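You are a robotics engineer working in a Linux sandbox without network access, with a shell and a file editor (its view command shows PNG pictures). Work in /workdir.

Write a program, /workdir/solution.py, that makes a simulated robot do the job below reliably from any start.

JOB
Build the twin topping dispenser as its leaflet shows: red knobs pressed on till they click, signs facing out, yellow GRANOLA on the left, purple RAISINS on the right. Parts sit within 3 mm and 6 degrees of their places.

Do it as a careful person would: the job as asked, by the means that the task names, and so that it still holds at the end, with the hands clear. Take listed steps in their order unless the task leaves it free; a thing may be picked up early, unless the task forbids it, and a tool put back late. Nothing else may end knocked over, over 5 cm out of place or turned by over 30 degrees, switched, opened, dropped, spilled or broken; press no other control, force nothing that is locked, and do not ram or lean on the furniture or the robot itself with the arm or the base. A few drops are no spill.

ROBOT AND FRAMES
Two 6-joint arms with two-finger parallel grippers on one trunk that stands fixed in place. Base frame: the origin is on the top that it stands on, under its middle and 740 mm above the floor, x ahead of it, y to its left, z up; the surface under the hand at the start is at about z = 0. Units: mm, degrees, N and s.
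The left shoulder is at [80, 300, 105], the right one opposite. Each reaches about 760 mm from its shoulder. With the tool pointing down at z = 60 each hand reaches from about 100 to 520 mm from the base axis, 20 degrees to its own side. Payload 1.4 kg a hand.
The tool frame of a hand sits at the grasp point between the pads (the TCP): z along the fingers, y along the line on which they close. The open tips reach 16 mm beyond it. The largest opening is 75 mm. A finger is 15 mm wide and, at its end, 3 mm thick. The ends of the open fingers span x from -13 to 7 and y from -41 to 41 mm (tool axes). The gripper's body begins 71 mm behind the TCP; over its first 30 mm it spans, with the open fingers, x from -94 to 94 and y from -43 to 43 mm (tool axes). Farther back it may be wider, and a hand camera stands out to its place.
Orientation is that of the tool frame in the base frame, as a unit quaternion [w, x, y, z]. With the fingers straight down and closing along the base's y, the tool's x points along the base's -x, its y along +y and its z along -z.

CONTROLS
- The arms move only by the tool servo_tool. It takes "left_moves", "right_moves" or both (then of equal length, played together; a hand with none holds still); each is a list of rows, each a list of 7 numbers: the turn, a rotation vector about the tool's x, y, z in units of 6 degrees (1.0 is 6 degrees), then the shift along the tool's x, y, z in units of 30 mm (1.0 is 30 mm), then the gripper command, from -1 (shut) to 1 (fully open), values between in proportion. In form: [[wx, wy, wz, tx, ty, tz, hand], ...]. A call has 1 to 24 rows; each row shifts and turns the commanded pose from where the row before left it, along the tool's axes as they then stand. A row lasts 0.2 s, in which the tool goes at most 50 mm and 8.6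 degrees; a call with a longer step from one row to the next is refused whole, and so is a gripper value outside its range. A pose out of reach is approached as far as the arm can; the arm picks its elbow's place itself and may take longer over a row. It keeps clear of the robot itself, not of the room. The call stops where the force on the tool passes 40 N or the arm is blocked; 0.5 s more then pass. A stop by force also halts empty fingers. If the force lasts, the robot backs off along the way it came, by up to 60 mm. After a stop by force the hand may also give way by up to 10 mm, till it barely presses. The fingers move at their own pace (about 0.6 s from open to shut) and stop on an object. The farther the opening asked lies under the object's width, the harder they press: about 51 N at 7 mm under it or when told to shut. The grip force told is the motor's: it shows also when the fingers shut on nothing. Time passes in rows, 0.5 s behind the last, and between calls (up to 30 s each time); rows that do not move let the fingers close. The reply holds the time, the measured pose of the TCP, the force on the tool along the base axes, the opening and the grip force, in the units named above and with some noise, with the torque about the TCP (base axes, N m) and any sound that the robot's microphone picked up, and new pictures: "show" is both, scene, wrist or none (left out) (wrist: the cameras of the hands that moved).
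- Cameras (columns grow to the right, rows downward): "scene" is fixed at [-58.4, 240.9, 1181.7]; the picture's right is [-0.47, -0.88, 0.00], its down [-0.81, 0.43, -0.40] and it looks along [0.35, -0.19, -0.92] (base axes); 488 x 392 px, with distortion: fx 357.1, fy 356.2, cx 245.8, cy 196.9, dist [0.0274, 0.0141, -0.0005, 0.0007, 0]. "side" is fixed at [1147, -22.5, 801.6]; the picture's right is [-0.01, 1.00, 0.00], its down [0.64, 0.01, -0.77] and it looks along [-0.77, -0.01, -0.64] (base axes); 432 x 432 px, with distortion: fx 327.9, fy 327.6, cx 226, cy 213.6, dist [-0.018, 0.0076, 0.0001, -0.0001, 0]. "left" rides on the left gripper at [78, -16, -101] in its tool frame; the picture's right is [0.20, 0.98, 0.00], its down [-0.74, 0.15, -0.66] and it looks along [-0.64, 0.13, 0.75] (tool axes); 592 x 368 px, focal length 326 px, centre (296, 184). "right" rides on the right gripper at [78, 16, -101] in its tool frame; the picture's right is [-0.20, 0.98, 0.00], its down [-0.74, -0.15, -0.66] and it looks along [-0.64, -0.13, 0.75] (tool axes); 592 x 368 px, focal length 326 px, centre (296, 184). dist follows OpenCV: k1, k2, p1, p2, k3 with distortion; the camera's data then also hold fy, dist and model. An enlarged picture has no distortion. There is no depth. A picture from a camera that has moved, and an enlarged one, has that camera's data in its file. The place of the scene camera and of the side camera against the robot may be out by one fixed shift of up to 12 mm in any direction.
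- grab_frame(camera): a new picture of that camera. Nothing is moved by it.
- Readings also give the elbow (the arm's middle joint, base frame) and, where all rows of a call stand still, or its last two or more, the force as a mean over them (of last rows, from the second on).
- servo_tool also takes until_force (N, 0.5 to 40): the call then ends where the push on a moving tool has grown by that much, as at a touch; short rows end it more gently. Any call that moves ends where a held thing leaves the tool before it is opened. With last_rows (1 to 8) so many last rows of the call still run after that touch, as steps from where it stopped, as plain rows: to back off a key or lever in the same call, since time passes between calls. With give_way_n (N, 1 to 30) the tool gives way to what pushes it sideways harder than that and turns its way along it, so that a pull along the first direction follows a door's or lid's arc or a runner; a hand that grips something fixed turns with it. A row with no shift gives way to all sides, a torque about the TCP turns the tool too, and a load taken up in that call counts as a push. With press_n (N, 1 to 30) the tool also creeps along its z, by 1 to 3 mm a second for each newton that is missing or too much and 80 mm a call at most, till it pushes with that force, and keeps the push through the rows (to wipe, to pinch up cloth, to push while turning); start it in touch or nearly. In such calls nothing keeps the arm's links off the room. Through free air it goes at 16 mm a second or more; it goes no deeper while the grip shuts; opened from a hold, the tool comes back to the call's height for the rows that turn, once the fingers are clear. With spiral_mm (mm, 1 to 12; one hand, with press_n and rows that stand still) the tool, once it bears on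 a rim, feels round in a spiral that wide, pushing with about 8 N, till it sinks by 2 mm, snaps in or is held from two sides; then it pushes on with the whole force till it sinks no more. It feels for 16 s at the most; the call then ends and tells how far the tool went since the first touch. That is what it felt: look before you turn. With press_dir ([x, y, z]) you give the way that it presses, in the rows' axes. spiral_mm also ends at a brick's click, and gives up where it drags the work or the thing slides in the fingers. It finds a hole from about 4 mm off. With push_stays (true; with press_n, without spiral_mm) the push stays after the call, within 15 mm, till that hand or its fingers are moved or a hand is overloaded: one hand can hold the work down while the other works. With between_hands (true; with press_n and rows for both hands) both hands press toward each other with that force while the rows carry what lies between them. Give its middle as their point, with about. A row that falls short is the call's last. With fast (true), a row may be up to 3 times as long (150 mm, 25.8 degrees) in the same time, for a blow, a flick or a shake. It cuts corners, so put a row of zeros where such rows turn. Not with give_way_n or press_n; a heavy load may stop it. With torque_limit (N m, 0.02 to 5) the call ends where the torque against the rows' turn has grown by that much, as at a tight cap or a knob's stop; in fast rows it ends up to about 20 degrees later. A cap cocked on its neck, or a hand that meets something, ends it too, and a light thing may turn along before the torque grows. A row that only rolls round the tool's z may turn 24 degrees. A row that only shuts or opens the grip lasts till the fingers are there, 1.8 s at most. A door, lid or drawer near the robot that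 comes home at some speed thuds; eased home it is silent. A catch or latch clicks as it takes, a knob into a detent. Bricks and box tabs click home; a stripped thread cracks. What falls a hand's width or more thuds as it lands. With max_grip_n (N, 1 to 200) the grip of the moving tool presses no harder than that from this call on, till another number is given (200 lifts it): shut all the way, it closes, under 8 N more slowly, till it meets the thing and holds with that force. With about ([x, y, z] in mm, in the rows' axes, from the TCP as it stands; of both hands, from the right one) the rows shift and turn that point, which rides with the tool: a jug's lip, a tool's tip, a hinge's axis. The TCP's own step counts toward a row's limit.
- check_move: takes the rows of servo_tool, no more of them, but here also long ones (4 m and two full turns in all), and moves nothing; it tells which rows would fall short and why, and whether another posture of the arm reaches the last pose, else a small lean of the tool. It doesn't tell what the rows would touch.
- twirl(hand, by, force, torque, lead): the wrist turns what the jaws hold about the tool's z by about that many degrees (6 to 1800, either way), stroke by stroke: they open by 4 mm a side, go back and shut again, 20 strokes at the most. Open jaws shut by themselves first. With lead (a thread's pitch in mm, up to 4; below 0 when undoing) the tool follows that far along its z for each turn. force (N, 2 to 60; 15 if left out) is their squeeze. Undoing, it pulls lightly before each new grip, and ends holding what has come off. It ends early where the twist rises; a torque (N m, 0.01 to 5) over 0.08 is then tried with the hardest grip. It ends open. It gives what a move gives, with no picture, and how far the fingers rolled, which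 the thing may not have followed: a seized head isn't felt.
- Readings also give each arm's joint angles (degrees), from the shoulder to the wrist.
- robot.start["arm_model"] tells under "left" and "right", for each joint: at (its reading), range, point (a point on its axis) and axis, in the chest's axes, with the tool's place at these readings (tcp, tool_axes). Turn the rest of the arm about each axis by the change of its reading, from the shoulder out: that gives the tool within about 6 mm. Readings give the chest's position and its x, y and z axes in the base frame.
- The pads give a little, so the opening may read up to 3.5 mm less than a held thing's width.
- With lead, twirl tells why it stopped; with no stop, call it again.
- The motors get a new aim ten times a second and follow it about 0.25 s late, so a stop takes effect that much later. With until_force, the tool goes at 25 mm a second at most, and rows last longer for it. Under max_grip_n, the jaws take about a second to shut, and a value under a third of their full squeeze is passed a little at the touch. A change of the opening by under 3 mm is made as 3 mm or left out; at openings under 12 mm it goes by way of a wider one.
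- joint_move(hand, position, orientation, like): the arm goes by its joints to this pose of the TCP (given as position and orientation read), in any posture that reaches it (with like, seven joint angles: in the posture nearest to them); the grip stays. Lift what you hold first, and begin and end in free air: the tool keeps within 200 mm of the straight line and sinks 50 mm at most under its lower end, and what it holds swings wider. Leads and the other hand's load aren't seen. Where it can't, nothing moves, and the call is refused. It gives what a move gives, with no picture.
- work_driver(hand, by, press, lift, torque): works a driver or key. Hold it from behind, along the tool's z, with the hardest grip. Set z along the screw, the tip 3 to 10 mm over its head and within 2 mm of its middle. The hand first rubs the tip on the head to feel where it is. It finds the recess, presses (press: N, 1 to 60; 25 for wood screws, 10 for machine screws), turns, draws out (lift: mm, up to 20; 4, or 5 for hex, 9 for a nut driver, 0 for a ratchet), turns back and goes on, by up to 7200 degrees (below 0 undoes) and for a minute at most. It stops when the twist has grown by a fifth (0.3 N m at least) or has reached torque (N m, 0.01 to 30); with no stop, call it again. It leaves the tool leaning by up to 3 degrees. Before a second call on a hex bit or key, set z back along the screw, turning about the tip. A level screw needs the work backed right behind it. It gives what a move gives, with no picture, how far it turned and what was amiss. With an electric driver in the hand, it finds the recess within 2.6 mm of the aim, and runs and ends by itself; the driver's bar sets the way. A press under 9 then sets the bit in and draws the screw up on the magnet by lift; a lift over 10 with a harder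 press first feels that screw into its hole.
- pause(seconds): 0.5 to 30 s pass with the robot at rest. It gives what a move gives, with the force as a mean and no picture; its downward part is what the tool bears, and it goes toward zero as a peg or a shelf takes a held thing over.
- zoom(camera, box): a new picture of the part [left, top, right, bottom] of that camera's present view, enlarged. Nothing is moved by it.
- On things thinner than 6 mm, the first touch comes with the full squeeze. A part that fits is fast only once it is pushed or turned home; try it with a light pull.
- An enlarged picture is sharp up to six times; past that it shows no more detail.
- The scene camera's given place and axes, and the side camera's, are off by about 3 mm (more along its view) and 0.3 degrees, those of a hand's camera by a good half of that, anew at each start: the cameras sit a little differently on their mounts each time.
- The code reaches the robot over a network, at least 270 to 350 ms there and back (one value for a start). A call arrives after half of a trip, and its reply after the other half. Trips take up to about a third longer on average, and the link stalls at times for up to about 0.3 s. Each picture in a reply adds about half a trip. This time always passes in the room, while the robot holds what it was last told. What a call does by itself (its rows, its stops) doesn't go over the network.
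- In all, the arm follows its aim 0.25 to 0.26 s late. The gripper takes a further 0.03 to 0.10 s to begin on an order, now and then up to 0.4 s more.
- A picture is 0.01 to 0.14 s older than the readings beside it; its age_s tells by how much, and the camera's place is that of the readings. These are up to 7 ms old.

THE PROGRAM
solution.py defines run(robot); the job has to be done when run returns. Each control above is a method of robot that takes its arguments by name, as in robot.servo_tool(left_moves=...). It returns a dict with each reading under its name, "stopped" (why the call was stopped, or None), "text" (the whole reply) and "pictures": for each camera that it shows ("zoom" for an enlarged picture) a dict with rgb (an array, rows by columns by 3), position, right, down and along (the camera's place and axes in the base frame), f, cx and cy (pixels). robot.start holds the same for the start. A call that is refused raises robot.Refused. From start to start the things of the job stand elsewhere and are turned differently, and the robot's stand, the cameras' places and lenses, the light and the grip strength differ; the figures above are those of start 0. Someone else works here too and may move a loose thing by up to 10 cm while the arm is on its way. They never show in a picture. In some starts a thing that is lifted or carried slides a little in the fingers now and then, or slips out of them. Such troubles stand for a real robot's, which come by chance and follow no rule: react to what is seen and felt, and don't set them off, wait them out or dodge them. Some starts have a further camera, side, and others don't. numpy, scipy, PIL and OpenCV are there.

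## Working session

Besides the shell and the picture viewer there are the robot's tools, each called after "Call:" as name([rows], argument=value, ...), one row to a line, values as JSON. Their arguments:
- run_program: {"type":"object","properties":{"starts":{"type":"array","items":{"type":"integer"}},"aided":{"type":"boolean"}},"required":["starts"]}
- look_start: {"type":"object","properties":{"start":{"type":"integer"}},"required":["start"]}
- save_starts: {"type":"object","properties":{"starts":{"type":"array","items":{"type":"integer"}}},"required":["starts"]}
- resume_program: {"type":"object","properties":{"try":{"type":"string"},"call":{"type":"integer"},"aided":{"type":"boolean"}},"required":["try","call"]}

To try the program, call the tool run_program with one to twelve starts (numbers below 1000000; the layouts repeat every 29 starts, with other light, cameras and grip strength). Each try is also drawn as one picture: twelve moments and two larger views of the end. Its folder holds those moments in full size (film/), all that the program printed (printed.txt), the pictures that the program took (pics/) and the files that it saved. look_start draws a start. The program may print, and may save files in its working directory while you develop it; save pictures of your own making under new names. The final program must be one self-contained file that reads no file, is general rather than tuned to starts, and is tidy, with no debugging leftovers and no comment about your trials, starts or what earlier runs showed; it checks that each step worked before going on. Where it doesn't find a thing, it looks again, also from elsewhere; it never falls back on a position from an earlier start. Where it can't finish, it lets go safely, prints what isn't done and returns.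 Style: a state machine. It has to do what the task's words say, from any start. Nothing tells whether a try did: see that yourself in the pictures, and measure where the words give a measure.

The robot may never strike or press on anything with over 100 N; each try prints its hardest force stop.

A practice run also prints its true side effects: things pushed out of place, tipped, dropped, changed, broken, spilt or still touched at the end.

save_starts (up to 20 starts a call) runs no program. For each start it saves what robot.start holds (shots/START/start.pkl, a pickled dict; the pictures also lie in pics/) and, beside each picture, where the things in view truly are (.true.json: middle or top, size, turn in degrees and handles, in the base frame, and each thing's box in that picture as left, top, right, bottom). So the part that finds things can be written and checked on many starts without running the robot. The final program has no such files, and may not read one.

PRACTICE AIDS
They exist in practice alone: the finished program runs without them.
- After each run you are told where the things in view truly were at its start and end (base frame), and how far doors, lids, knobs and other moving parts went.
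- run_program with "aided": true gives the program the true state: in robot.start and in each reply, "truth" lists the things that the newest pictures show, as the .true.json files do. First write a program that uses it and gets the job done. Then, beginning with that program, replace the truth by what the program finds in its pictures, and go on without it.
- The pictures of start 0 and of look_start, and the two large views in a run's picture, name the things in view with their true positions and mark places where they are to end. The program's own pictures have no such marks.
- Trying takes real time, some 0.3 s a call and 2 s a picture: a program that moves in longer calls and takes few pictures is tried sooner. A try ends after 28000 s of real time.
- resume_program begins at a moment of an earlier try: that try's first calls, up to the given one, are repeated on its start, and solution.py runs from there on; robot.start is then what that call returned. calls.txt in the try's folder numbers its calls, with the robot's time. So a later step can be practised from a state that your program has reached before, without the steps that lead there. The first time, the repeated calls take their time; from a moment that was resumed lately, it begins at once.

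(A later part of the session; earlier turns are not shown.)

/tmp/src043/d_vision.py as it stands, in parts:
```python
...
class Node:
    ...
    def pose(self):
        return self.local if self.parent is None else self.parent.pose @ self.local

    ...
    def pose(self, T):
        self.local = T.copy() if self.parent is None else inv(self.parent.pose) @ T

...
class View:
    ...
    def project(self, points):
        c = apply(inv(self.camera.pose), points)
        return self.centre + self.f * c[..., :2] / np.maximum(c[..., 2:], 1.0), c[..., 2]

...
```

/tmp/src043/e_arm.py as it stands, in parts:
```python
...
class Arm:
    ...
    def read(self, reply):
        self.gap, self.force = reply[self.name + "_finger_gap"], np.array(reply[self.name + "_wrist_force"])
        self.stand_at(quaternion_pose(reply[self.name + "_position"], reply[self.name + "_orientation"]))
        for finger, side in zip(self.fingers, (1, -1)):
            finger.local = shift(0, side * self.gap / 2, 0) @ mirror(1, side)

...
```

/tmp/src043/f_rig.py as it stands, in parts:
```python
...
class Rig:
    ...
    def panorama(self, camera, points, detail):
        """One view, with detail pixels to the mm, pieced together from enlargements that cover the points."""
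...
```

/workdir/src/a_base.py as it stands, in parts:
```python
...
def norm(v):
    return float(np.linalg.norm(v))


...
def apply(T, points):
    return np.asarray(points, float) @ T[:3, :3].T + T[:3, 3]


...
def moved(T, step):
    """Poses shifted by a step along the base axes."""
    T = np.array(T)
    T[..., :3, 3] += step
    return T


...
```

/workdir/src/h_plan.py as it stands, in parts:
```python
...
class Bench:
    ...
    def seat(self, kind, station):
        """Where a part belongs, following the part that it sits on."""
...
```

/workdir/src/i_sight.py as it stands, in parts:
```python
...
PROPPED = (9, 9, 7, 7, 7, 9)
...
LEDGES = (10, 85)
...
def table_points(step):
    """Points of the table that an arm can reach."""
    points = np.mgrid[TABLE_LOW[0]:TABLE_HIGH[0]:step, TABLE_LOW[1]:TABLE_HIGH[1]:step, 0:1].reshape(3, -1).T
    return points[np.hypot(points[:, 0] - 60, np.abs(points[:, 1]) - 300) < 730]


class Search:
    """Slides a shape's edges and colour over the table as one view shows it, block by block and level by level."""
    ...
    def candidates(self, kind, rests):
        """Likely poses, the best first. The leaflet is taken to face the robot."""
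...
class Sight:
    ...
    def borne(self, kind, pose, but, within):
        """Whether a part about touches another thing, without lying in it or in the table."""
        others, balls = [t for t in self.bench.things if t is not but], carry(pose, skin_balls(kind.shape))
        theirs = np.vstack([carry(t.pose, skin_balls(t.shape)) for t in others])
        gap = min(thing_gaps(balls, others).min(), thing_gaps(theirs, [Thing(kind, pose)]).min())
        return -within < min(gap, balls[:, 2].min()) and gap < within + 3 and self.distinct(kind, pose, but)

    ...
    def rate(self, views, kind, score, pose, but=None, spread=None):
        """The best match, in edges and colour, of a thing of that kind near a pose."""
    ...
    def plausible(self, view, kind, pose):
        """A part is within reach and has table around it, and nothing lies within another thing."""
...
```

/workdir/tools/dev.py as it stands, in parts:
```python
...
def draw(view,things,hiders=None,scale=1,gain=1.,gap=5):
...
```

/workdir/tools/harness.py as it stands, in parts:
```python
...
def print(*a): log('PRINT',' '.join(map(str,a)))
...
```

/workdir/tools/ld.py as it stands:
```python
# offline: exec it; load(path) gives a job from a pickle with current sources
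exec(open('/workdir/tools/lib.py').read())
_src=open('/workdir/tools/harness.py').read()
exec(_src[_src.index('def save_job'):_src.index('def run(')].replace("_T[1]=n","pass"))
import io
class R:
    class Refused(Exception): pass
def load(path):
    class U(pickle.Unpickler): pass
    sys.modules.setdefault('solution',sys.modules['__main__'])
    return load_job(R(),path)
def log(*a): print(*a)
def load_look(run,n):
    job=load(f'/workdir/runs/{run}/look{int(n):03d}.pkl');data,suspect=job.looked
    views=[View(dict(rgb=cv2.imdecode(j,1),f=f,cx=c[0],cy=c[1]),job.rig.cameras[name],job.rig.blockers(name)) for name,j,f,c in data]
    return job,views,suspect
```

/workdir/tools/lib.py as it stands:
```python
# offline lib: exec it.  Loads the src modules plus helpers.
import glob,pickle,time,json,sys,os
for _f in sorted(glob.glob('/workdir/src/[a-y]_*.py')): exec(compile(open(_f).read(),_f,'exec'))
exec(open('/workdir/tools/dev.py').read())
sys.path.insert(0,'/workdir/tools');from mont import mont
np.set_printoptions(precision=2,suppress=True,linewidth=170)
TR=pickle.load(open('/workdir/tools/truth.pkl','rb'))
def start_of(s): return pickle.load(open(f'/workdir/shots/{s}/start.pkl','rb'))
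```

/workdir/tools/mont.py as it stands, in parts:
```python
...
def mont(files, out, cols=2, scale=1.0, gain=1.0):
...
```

View /workdir/v/a.png

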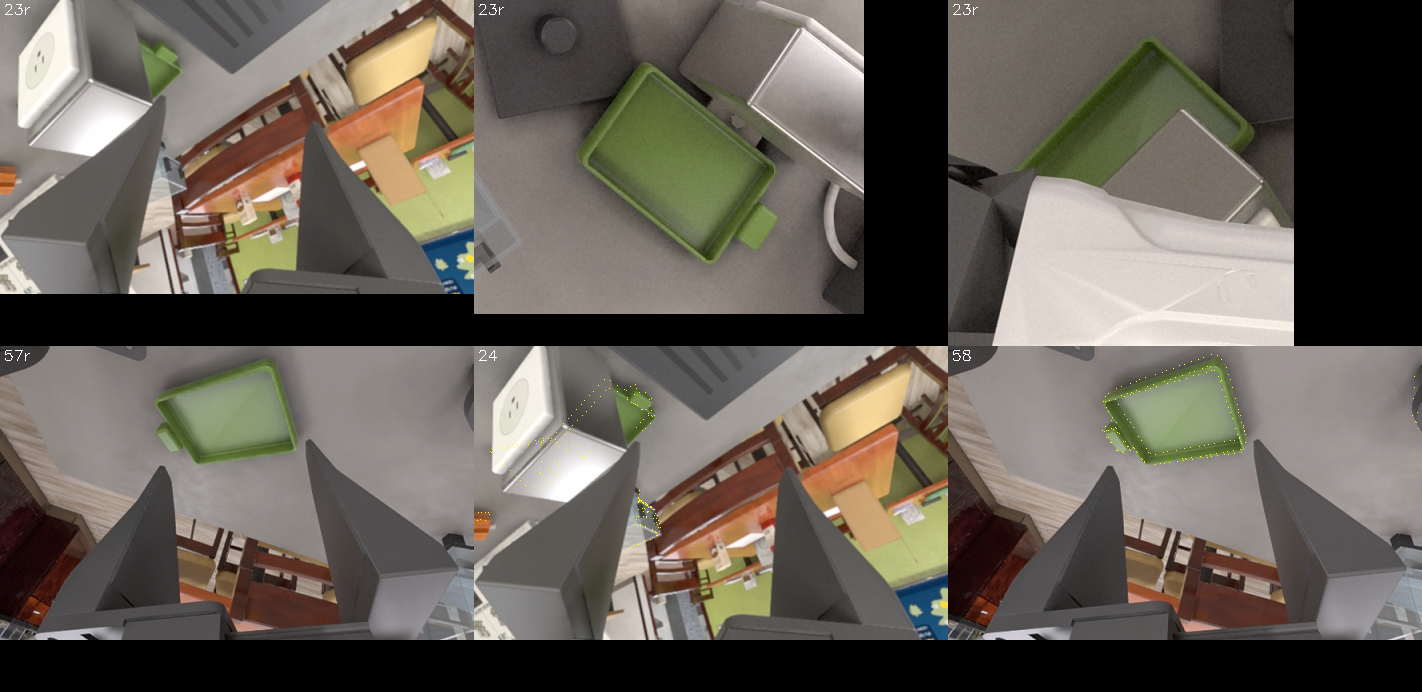

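```bash
cd /workdir; grep -E "ADD pan|FORGET pan|CONVINCES pan" runs/044_start202/log.txt | head -8 | sed 's/  */ /g'; cat > tools/pano.py <<'E'
# exec after ld.py: surveys(run) -> list of picture groups; pano(run,k,job) rebuilds the k-th panorama
def pic(run,name):
    d='/workdir/runs/%s/pics/'%run;j=json.load(open(d+name+'.json'));j['rgb']=np.ascontiguousarray(cv2.imread(d+name+'.png')[...,::-1]);return j
def surveys(run):
    names=sorted((os.path.basename(f)[:-4] for f in glob.glob('/workdir/runs/%s/pics/*_zoom.png'%run)),key=lambda n:int(n.split('_')[0]))
    G=[[]]
    for n in names:
        if G[-1] and int(n.split('_')[0])!=int(G[-1][-1].split('_')[0])+1: G.append([])
        G[-1].append(n)
    return [g for g in G if len(g)>=5]
def pano(run,k,job):
    it=iter(surveys(run)[k]);job.rig.picture=lambda *a:pic(run,next(it));points=table_points(40)
    v=job.rig.panorama("scene", np.vstack([points, points[points[:, 0] > 500] + 260 * Z]), 0.8);del job.rig.picture;return v
def after_drops(run):
    """(kind, survey index, call of the choose that follows)"""
    out=[];k=-1;pend=None
    for l in open('/workdir/runs/%s/log.txt'%run):
        w=l.split()
        if 'DROP' in w: pend=w[4]
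        if w[2:4]==['==','survey']: k+=1
        if w[2:4]==['==','choose'] and pend: out.append((pend,k,int(w[1][1:])));pend=None
    return out
def dropped_job(run,kind,c):
    job=load('/workdir/runs/%s/job%d.pkl'%(run,c));b=job.bench
    for t in b.things[:]:
        if not t.proven and t.kind.name==kind and t.fell: b.things.remove(t);b.lost.append(t)
    return job
E
cat > /tmp/a.py <<'E'
exec(open('/workdir/tools/ld.py').read());exec(open('/workdir/tools/pano.py').read())
ims=[]
for run,i,true in (('044_start203',0,(342,72,104)),('044_start210',0,(260,5,92)),('044_start211',0,(200,30,20)),('044_start213',2,(488,55,48)),('044_start214',0,(403,104,65))):
    kind,k,c=after_drops(run)[i];job=dropped_job(run,kind,c);v=pano(run,k,job);s=job.sight;K=job.bench.kinds[kind];S=Search(v,3.0)
    fl=[(p[0],s.rate([v],K,*p)) for p in [p for p in S.candidates(K,K.rests)[:80] if s.plausible(v,K,p[1])][:8]]
    rests=[moved(r,h*Z) for r in K.rests for h in LEDGES]
    pr=[(p[0],s.rate([v],K,*p,None,PROPPED)) for p in [p for p in [(.5,job.bench.seat(K,j)) for j in (0,1)]+S.candidates(K,rests)[:200] if s.borne(K,p[1],None,10)][:20]]
    print(run,kind,true)
    for nm,L in (('flat',fl),('prop',pr)):
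        print('  ',nm,' | '.join('%s%.2f+%.2f/%.0f %s t%.0f'%('*'*int(norm((apply(m.pose,K.shape.middle)-true)[:2])<35),sc,m.worth-sc,m.weight,apply(m.pose,K.shape.middle).astype(int),np.degrees(np.arccos(m.pose[2,2].clip(-1,1)))) for sc,m in sorted(L,key=lambda x:-x[1].worth)[:6]))
    u,w=v.project(np.array(true,float))[0].astype(int);ims.append(cv2.resize(draw(v,[],gain=1.3)[max(w-130,0):w+130,max(u-130,0):u+130],None,fx=1.5,fy=1.5))
mont(ims,'v/a.png',3)
E
python /tmp/a.py
```

```text
 9.7 c11 ADD pan [ 171.5 -432.0 10.8] 1.28 
 9.7 c11 ADD pan [336.3 300.3 10.7] 1.18 
 213.0 c89 FORGET pan [268.1 237.8 10.7]
 233.6 c102 ADD pan [322.6 304.2 10.7] 1.20 
 250.8 c108 CONVINCES pan True 0.47
 313.8 c131 FORGET pan [387.1 201.5 264.8]
 338.4 c147 ADD pan [522.0 410.2 8.4] 1.30 
 357.9 c155 CONVINCES pan False 0.17
044_start203 chute (342, 72, 104)
   flat 0.43+0.61/11 [ 340 -146   25] t76 | 0.40+0.49/9 [395 251  25] t76 | 0.41+0.43/7 [359 245  25] t76 | 0.39+0.45/8 [ 196 -598   25] t76 | 0.40+0.40/4 [412 788  25] t76 | 0.40+0.34/3 [536  26  25] t76
   prop 0.58+0.73/18 [ 324 -202   30] t79 | 0.57+0.59/12 [ 334 -188   35] t79 | 0.60+0.44/5 [ 602 -212   37] t81 | 0.55+0.49/6 [ 599 -153   36] t77 | 0.51+0.53/7 [591 -32  33] t69 | 0.46+0.57/15 [121  73  35] t84Traceback (most recent call last):
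  File "/tmp/a.py", line 4, in <module>
    kind,k,c=after_drops(run)[i];job=dropped_job(run,kind,c);v=pano(run,k,job);s=job.sight;K=job.bench.kinds[kind];S=Search(v,3.0)
                                                               ~~~~^^^^^^^^^^^
  File "<string>", line 13, in pano
  File "/workdir/src/f_rig.py", line 210, in panorama
    part = self.picture(camera, (*corner, *(corner + span)))
  File "<string>", line 12, in <lambda>
StopIteration
```

View /workdir/v/a.png

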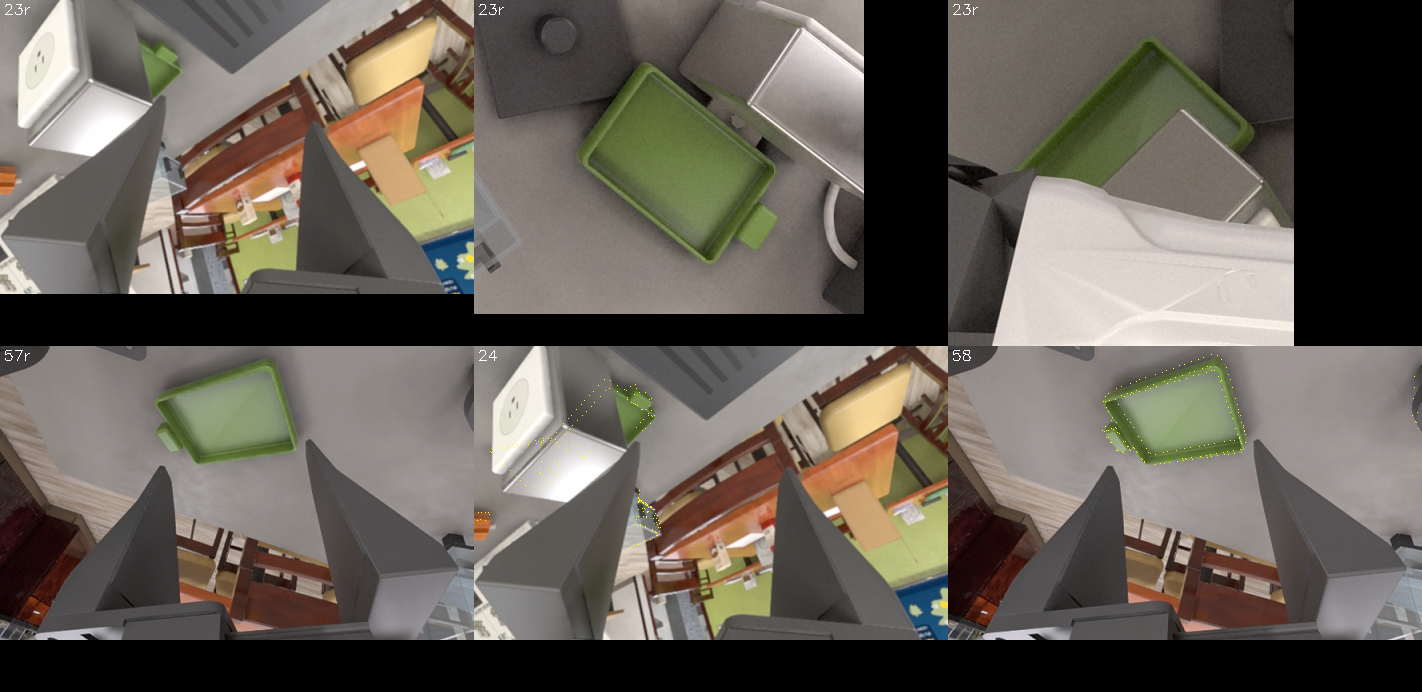

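```bash
cd /workdir; cp -r src /tmp/src044; wc -l src/*.py
```

```text
   126 src/a_base.py
   178 src/b_shape.py
   134 src/c_models.py
   374 src/d_vision.py
   228 src/e_arm.py
   220 src/f_rig.py
   161 src/g_kinds.py
   532 src/h_plan.py
   392 src/i_sight.py
   764 src/j_job.py
  3109 total
```

```bash
cd /workdir; cat src/i_sight.py
```

```text
# ---------------------------------------------------------------- finding things and keeping track of them

TABLE_LOW, TABLE_HIGH = np.array([-60.0, -840.0]), np.array([760.0, 840.0])
ON_TABLE = (0.05, 0.05, 2.5, 2.0, 2.0, 0.05)
SHIFTED = (0.05, 0.05, 7, 7, 7, 0.05)
IN_HAND = (1.2, 2.0, 1.2, 1.0, 0.5, 1.0)
SLID = (1.5, 14, 1.5, 4, 0.5, 5)
SEATED = (0.7, 0.7, 1.5, 1.0, 1.0, 1.0)
ASKEW = (4, 4, 4, 2, 2, 6)
PROPPED = (9, 9, 7, 7, 7, 9)
PINNED = (0.05, 0.05, 0.05, 0.3, 0.3, 0.3)
LEDGES = (10, 85)
FOUND, PRESENT, BEARING, PROOF = 0.72, 0.17, 0.23, 0.4
CONVINCING = {"stand": 0.26, "pan": 0.26, "rack": 0.3, "hopper": 0.2, "leaflet": 0.2}


class Match(typing.NamedTuple):
    """How well a thing fits the pictures in a pose, and how much speaks for that pose in all."""

    worth: float
    weight: float
    pose: np.ndarray


class Lost(Setback):
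    def __init__(self, thing):
        super().__init__(f"the {thing.kind.name} isn't where it was")
        self.thing = thing


def table_points(step):
    """Points of the table that an arm can reach."""
    points = np.mgrid[TABLE_LOW[0]:TABLE_HIGH[0]:step, TABLE_LOW[1]:TABLE_HIGH[1]:step, 0:1].reshape(3, -1).T
    return points[np.hypot(points[:, 0] - 60, np.abs(points[:, 1]) - 300) < 730]


class Search:
    """Slides a shape's edges and colour over the table as one view shows it, block by block and level by level."""

    LEVEL, BLOCK, RIM = 15.0, 420.0, 270.0

    def __init__(self, view, cell, area=None):
        self.view, self.cell, self.layers, self.maps = view, cell, {}, {}
        self.area = table_points(40)[view.shows(table_points(40))] if area is None else area
        self.low = TABLE_LOW - self.RIM
        self.grid = np.moveaxis(np.mgrid[tuple(slice(a, b, cell) for a, b in zip(self.low, TABLE_HIGH + 2 * self.RIM))], 0, -1)

    def layer(self, level, channel):
        """Edges of one direction, or one tint, as they would lie at the height of a level."""
        if level not in self.maps:
            pixels, depth = self.view.project(np.dstack([self.grid, np.full(self.grid.shape[:2], level * self.LEVEL)]))
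            pixels = np.where(depth[..., None] > 20, pixels, -9).clip(-9, 9999).round().astype(np.int16)
            blocked = cv2.remap(self.view.sight, pixels, None, cv2.INTER_NEAREST) < depth
            self.maps[level] = np.where(blocked[..., None], np.int16(-9), pixels)
        if (level, channel) not in self.layers:
            if isinstance(channel, str):
                colours = cv2.remap(cv2.blur(self.view.rgb, (3, 3)), self.maps[level], None, cv2.INTER_NEAREST)
                layer = 100 * self.view.likeness(colours, channel) * (self.maps[level][..., 0] >= 0)
            else:
                image = self.view.edge_maps(3 if self.cell < 4 else 5)[channel]
                layer = cv2.remap(image.view(np.uint8), self.maps[level], None, cv2.INTER_NEAREST).view(np.int8)
            self.layers[level, channel] = layer.astype(np.int8)
        return self.layers[level, channel]

    def tally(self, points, channels, count):
        """The mean over the points of their layers, for each shift of them within a block."""
        eye = self.view.camera.pose[:3, 3]
        levels = np.round(points[:, 2] / self.LEVEL).astype(int)
        slid = eye + (points - eye) * ((eye[2] - levels * self.LEVEL) / (eye[2] - points[:, 2]))[:, None]
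        cells = np.round((slid[:, :2] - self.low) / self.cell).astype(int) - count // 2
        total = np.zeros((count, count), np.int16)
        for (i, j), level, channel in zip(cells.clip(0, np.array(self.grid.shape[:2]) - count).tolist(), levels.tolist(), channels):
            total += self.layer(level, channel)[i:i + count, j:j + count]
        return total / np.float32(100 * len(points))

    def candidates(self, kind, rests):
        """Likely poses, the best first. The leaflet is taken to face the robot."""
        shape, view, found, large = kind.shape, self.view, [], kind.name == "leaflet"
        size = min(self.BLOCK, 0.4 * view.camera.pose[2, 3])
        count = int(size / self.cell) + 2
        middles = np.unique((self.area[:, :2] - TABLE_LOW) // size, axis=0)
        for (x, y), rest in itertools.product(TABLE_LOW + (middles + 0.5) * size, rests):
            period = kind.period(rest)
            yaws = np.linspace(0, period, int(np.radians(period) * shape.radius / (2.0 * self.cell)) + 1, endpoint=False)
            best, best_yaw = np.full((count, count), -1, np.float32), np.zeros((count, count))
            for yaw in yaws if period > 20 else [0]:
                node = Node(flat(x, y, yaw) @ rest, shape=shape)
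                if large and node.pose[0, 1] < 0.5:
                    continue
                index = facing_edges(view, node, shape.radius * view.f / (9 * norm(view.camera.pose[:3, 3] - (x, y, 0))))
                eye = apply(inv(node.pose), view.camera.pose[:3, 3])
                index = index[~shape.hides(eye, shape.points[index] + 0.3 * shape.out[index])]
                if len(index) < 8:
                    continue
                points, _, normal, _ = edge_geometry(view, node, index[np.argsort(shape.rank[index])[:90]])
                inside, around = (self.tally(p, [shape.tint] * len(p), count)
                                  for p in (apply(node.pose, shape.inner[:40 if large else 14]), view.surroundings(node)))
                variety = min(0.4 + 4 * np.linalg.eigvalsh(normal.T @ normal / len(normal))[0], 1)
                score = variety * self.tally(points, direction_bins(normal).tolist(), count) + 0.35 * (inside - around)
                best_yaw[score > best] = yaw
                best = np.maximum(best, score)
            peaks = (best == ndimage.maximum_filter(best, int(shape.radius / self.cell / 2) + 3)) & (best > 0.15)
            found += [(best[i, j], flat(x + (i - count // 2) * self.cell, y + (j - count // 2) * self.cell, best_yaw[i, j]) @ rest)
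                      for i, j in np.argwhere(peaks)]
        return sorted(found, key=lambda pair: -pair[0])


class Sight:
    """Fits the things on the bench to what the cameras show."""

    def __init__(self, bench):
        self.bench, self.rig, self.belief = bench, bench.rig, bench.rig.belief
        self.views, self.overview, self.phantoms = [], None, []

    def hiders(self, but=None):
        return [t for t in self.bench.things if t is not but] + [f for arm in self.rig.arms.values() for f in arm.fingers]

    def middles(self):
        return np.array([t.middle for t in self.bench.things])

    def missing(self):
        return [name for name, count in STOCK.items() if len(self.bench.all(name)) < count]

    def trial(self, views, kind, pose, spread, about, but=None):
        """Fit a thing of that kind near a pose, with the cameras as they are."""
        belief, node = Belief(), Node(pose, shape=kind.shape)
        belief.doubt(node, spread, about=about)
        fit = Fit(belief, views, [node], self.hiders(but))
        for view in views if spread is PROPPED else views[:1]:
            fit.align(view, [node])
        return node, fit.refine()

    def dropped(self, kind):
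        return any(t.kind is kind and t.handled for t in self.bench.lost)

    def find(self, view):
        """Add what the view shows of the missing things. Those that were handled may have fallen over, or onto others."""
        searches = {cell: Search(view, cell) for cell in (3.0, 6.0)}
        for name in self.missing():
            kind = self.bench.kinds[name]
            search = searches[6.0 if kind.shape.radius > 120 else 3.0]
            if name == "rack":
                signs = [t for t in self.bench.things if t.kind.name in SIGNS and t.parent is None]
                poses = [(0.5, sign.pose @ shift(0, y, -4)) for sign in signs for y in (-26, 26)]
            else:
                poses = search.candidates(kind, kind.rests if self.dropped(kind) else [kind.delivered])
            rated = [self.rate([view], kind, *pair) for pair in [p for p in poses[:80] if self.plausible(view, kind, p[1])][:8]]
            for worth, _, pose in sorted(rated, key=lambda match: -match.worth):
                if worth * self.disfavour(pose) > FOUND * kind.clarity ** 0.5 and name in self.missing() and self.plausible(view, kind, pose):
                    self.add(kind, pose)
            if self.dropped(kind) and self.bench.all("stand"):
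                rated = [match for match in self.propped([view], kind, self.ledges(search, kind))
                         if match.worth * self.disfavour(match.pose) > CONVINCING.get(name, 0.42)]
                if rated:
                    self.add(kind, max(rated, key=lambda match: match.weight * self.disfavour(match.pose)).pose)

    def ledges(self, search, kind):
        """The seats of a part, and its likely poses above the table."""
        rests = [moved(rest, height * Z) for rest in kind.rests for height in LEDGES]
        return [self.bench.seat(kind, station) for station in range(2)] + [pose for _, pose in search.candidates(kind, rests)[:80]]

    def distinct(self, kind, pose, but):
        """Whether a pose is another than that of a known thing of this kind."""
        middle = apply(pose, kind.shape.middle)
        return all(norm(t.middle - middle) > 0.7 * kind.shape.radius for t in self.bench.all(kind.name) if t is not but)

    def borne(self, kind, pose, but, within):
        """Whether a part about touches another thing, without lying in it or in the table."""
        others, balls = [t for t in self.bench.things if t is not but], carry(pose, skin_balls(kind.shape))
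        theirs = np.vstack([carry(t.pose, skin_balls(t.shape)) for t in others])
        gap = min(thing_gaps(balls, others).min(), thing_gaps(theirs, [Thing(kind, pose)]).min())
        return -within < min(gap, balls[:, 2].min()) and gap < within + 3 and self.distinct(kind, pose, but)

    def propped(self, views, kind, poses, but=None):
        """Free fits to the first of these poses in which something bears the part. One view tells little of its height."""
        poses = itertools.islice((pose for pose in poses if self.borne(kind, pose, but, 10)), 14)
        rated = [self.rate(views, kind, 0, pose, but, PROPPED) for pose in poses]
        return [match for match in rated if self.borne(kind, match.pose, but, 4 if len(views) > 1 else 10)]

    def disfavour(self, pose):
        """Less is expected of a spot for each find there that came to nothing."""
        return 0.8 ** sum(norm(pose[:2, 3] - spot) < 30 for spot in self.phantoms)

    def convinces(self, thing):
        least = CONVINCING.get(thing.kind.name, 0.42) * self.disfavour(thing.pose)
        return self.rate(self.views[:1], thing.kind, 0, thing.pose, thing).worth > least

    def reconsider(self, thing, views):
        """A thing that fell may lie on another side than it seemed from afar, or on another thing."""
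        kind, search = thing.kind, Search(views[0], 3.0, thing.middle + 50 * COMPASS)
        lying, raised = ([pose for pose in poses if norm((apply(pose, kind.shape.middle) - thing.middle)[:2]) < 60
                          and self.distinct(kind, pose, thing)]
                         for poses in ([pose for _, pose in search.candidates(kind, kind.rests)], self.ledges(search, kind)))
        best = max((self.rate(views, kind, 0, pose, thing) for pose in (thing.pose, *lying[:10])),
                   key=lambda match: match.weight * (1.15 if match.pose[2, 2] > 0.999 else 1))
        rated = [best, *self.propped(views, kind, [thing.pose, best.pose, *raised], thing)]
        thing.lie_at(max(rated, key=lambda match: match.weight * (1.2 if match is best else 1)).pose)
        thing.fell = False
        self.unsettle(thing)

    def add(self, kind, pose):
        """Put a thing on the bench; a lost one of its kind comes back with all that rides on it."""
        lost = [t for t in self.bench.lost if t.kind is kind]
        thing = max(lost, key=lambda t: t.handled) if lost else Thing(kind, pose)
        if lost:
            self.bench.lost.remove(thing)
            thing.fell = thing.handled
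            if kind.name in ("stand", *SIGNS):
                pose = min(pose, pose @ HALF_TURN, key=lambda T: apart(T, thing.pose)[1])
            if kind.name in SIGNS and pose[2, 2] < 0.9:
                pose = min(pose, pose @ hinged(kind.shape.middle, Y, 180), key=lambda T: apart(T, thing.pose)[0])
        thing.lie_at(pose)
        thing.proven = False
        self.bench.things.append(thing)
        self.unsettle(thing)

    def forget(self, thing):
        if thing in self.bench.things:
            self.bench.things.remove(thing)
            self.bench.lost.append(thing)
            if not thing.proven and not any(t.parent is thing for t in self.bench.things):
                self.phantoms.append(thing.pose[:2, 3])
        thing.station = None

    def rate(self, views, kind, score, pose, but=None, spread=None):
        """The best match, in edges and colour, of a thing of that kind near a pose."""
        rated, slide = [], max(3, kind.shape.radius / 25)
        for look in kind.looks:
            node, fit = self.trial(views, kind, pose @ look, spread or (0.05, 0.05, 3, slide, slide, 0.05), shift(pose[:3, 3]), but)
            support = fit.support[node] * min(fit.seen[node] / max(20, 0.4 * kind.shape.radius), 1)
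            tint = 0.3 + 0.7 * ramp(views[0].tint_of(node, self.hiders(but)), 0.1, 0.6 if kind.shape.tint in (*HUES, "paper") else 0.3)
            rated.append(Match((score + support) * tint, fit.evidence(node) * tint, node.pose))
        return max(rated, key=lambda match: match.worth)

    def plausible(self, view, kind, pose):
        """A part is within reach and has table around it, and nothing lies within another thing."""
        if kind.holds and np.hypot(pose[0, 3] - 60, abs(pose[1, 3]) - 300) > 700:
            return False
        if kind.holds and view.share(view.surroundings(Node(pose, shape=kind.shape)), "grey", []) < 0.35:
            return False
        balls, middle = carry(pose, skin_balls(kind.shape)), apply(pose, kind.shape.middle)
        others = [t for t in self.bench.things if not {kind.name, t.kind.name} <= {"rack", *SIGNS} and t.parent not in self.bench.lost]
        inside = [np.all(np.abs(apply(inv(t.pose), middle) - t.shape.middle) < (t.shape.upper - t.shape.lower) / 2)
                  for t in others if t.kind.name not in ("stand", "pan")]
        return not any(inside) and thing_gaps(balls, others).min() > -0.5 and ball_gaps(balls, self.rig.blockers(None)).min() > -25

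    def fit(self, views):
        fit = Fit(self.belief, views, self.bench.things, self.hiders())
        for view in views:
            fit.align(view, self.bench.things)
        return fit.refine((10, 5, 3))

    def audit(self, views, thing):
        """Add the views' evidence for each way round that a loose thing might be to what earlier ones gave,
        and turn it if another way leads."""
        looks = thing.looks
        if len(looks) == 1 or thing.station is not None or any(t.parent is thing for t in self.bench.things):
            return
        spread = PINNED if thing.kind.holds else ON_TABLE
        trials = [self.trial(views, thing.kind, thing.pose @ look, spread, shift(thing.middle), thing) for look in looks]
        votes = thing.votes + np.array([fit.evidence(node) for node, fit in trials])
        best = votes.argmax() if votes.max() > votes[0] + 6 else 0
        thing.votes, thing.looks = np.roll(votes, -best), list(inv(looks[best]) @ np.roll(looks, -best, 0))
        if best:
            thing.pose, thing.tumbled = trials[best][0].pose, thing.tumbled or looks[best][2, 2] < 0
            self.unsettle(thing)

    def lettering(self, camera, sign):
        """Which face of a sign a camera has before it (-1 front, 1 back), and how many times streakier than its plain
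        top its middle is. That is None if the face doesn't show well."""
        line = unit(apply(inv(sign.pose), self.rig.cameras[camera].pose[:3, 3]) - sign.shape.middle)
        face = np.sign(line[1])
        points = apply(sign.pose, np.array([(x, 2.2 * face, z) for z in range(14, 32) for x in np.arange(-18, 18, 0.25)]))
        view = self.rig.view(camera, apply(sign.pose, 1.5 * sign.shape.hull - 0.5 * sign.shape.middle))
        if view is None or abs(line[1]) < 0.4 or view.shows(points).mean() < 0.9 \
                or obscured(view.camera.pose[:3, 3], points[::6], self.hiders(sign)).mean() > 0.1:
            return face, None
        pixels = np.float32(view.project(points)[0]).reshape(18, -1, 2)
        rows = cv2.remap(view.levels(), pixels, None, cv2.INTER_LINEAR, borderMode=cv2.BORDER_REPLICATE).mean(2)
        streaks = (ndimage.gaussian_filter1d(rows, 1.5) - ndimage.gaussian_filter1d(rows, 7)).std(1)
        return face, np.sort(streaks[:8])[-3] / (np.median(streaks[11:]) + 0.5)

    def doubts(self, thing):
        """The frame in which a thing may have moved, by how much it usually has, and by how much at worst."""
        if thing.parent is None:
            return shift(thing.pose[:3, 3]), ON_TABLE, SHIFTED
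        if thing.carried:
            return thing.parent.pose @ shift(PAD), IN_HAND, SLID
        return shift(thing.middle), SEATED, ASKEW

    def unsettle(self, thing):
        about, usual, _ = self.doubts(thing)
        self.belief.doubt(thing, usual, about=about)

    def follow_stand(self, fit):
        """A push may have slid the stand. Gives the fit, or a new one with the stand where it is found nearby."""
        for stand in self.bench.all("stand"):
            if fit.lacks(stand, 60, 0.33):
                fit.undo()
                trials = [self.trial(fit.views[k:] + fit.views[:k], stand.kind, stand.pose, SHIFTED, shift(stand.pose[:3, 3]), stand)
                          for k in range(len(fit.views))]
                node, trial = max(trials, key=lambda pair: pair[1].support[pair[0]])
                if trial.support[node] > fit.support[stand] + 0.12:
                    stand.pose = node.pose
                    self.unsettle(stand)
                return self.fit(fit.views)
        return fit

    def study(self, views, suspect=None):
        """Fit all things to the views. Gives the fit and, if the suspect rather seems to have been shifted, the
        change that this takes."""
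        fit, change = self.follow_stand(self.fit(views)), None
        if suspect is not None:
            about, _, worst = self.doubts(suspect)
            floor, best = -np.inf, 1.1 * fit.evidence(suspect) + 1.5
            guesses = [suspect.pose @ misfit for misfit in suspect.kind.misfits[:None if isinstance(suspect.parent, Thing) else 1]]
            if suspect.station is not None:
                seat = suspect.kind.twin(self.bench.seat(suspect.kind, suspect.station), suspect.pose)
                floor, guesses = seat[2, 3] - 2, guesses + [seat]
            for guess in guesses:
                node, trial = self.trial(views, suspect.kind, guess, worst, about, suspect)
                if trial.evidence(node) > best and node.pose[2, 3] > floor:
                    way, angle = apart(node.pose, suspect.pose)
                    best, change = trial.evidence(node), inv(suspect.pose) @ node.pose if way > 1.5 or angle > 2 else None
        return fit, change

    def far_views(self, thing, arm):
        """Enlarged views of a thing from the two cameras, besides the arm's own, that see it best."""
        points = apply(thing.pose, thing.shape.skin)
        frame = np.vstack([points, thing.middle + 48 * np.vstack([np.eye(3), -np.eye(3)])])
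        shares = {c: self.rig.sees(c, points) for c in self.rig.cameras if c != arm.name}
        return list(filter(None, [self.rig.view(c, frame) for c in sorted(shares, key=lambda c: -shares[c])[:2] if shares[c] > 0.3]))

    def look(self, thing, arm, afar=False):
        """Look at a thing with an arm's camera and, if wanted or needed, with the others that see it."""
        for each in self.bench.things:
            about, usual, _ = self.doubts(each)
            self.belief.doubt(each, np.multiply(usual, 0.2 if usual is IN_HAND else 0.04), 1.0, about)
        views = self.views = [self.rig.view(arm.name)]
        if not afar:
            fit, change = self.study(views, thing)
            if change is None and fit.evidence(thing) > 7:
                return self.conclude(fit, thing)
            fit.undo()
        views += self.far_views(thing, arm)
        fit, change = self.study(views, thing)
        if change is not None:
            fit.undo()
            thing.local = thing.local @ change
            self.unsettle(thing)
            fit = self.fit(views)
        if thing.carried and len(views) > 1 and self.cross_check(views[1:], thing):
            fit = self.fit(views)
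        return self.conclude(fit, thing)

    def cross_check(self, views, load):
        """One edge of a thin part is easily taken for the next, and its own hand's camera hardly tells how far off
        the work is. Shift the hand if the views from the side ask for that, and tell whether they did."""
        (here, tied), (there, free) = (self.trial(views, load.kind, load.pose, spread, shift(load.middle), load)
                                       for spread in (PINNED, np.multiply(PINNED, 10)))
        if free.evidence(there) < 1.15 * tied.evidence(here) + 3:
            return False
        hand = load.parent
        hand.pose = moved(hand.pose, apply(there.pose, load.shape.middle) - load.middle)
        self.belief.doubt(hand, WOBBLE, 1.0)
        self.unsettle(load)
        return True

    def conclude(self, fit, thing):
        """The thing and the stand have to be there. Other things that don't show where they should are to be proven anew."""
        for each, least in ((thing, 15), *((stand, 60) for stand in self.bench.all("stand"))):
            if fit.lacks(each, least, PRESENT * each.kind.clarity):
                fit.undo()
                raise Lost(each)
        for each in fit.things:
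            bears = each.station is not None and each.kind.name in BASES
            floor = BEARING if bears else PRESENT * (each.parent is None and each.kind.clarity == 1)
            each.proven &= each is thing or not fit.lacks(each, 60 + 140 * bears, floor)
        self.accept(fit)
        self.audit(fit.views, thing)
        return fit

    def accept(self, fit):
        """Take a fit to close views for good. It proves the things that it shows clearly."""
        fit.accept()
        for thing in fit.things:
            thing.proven |= fit.seen[thing] > 25 and fit.support[thing] > PROOF * thing.kind.clarity and not thing.fell

    def chart(self):
        self.bench.chart.update(self.overview, self.bench.things)
```

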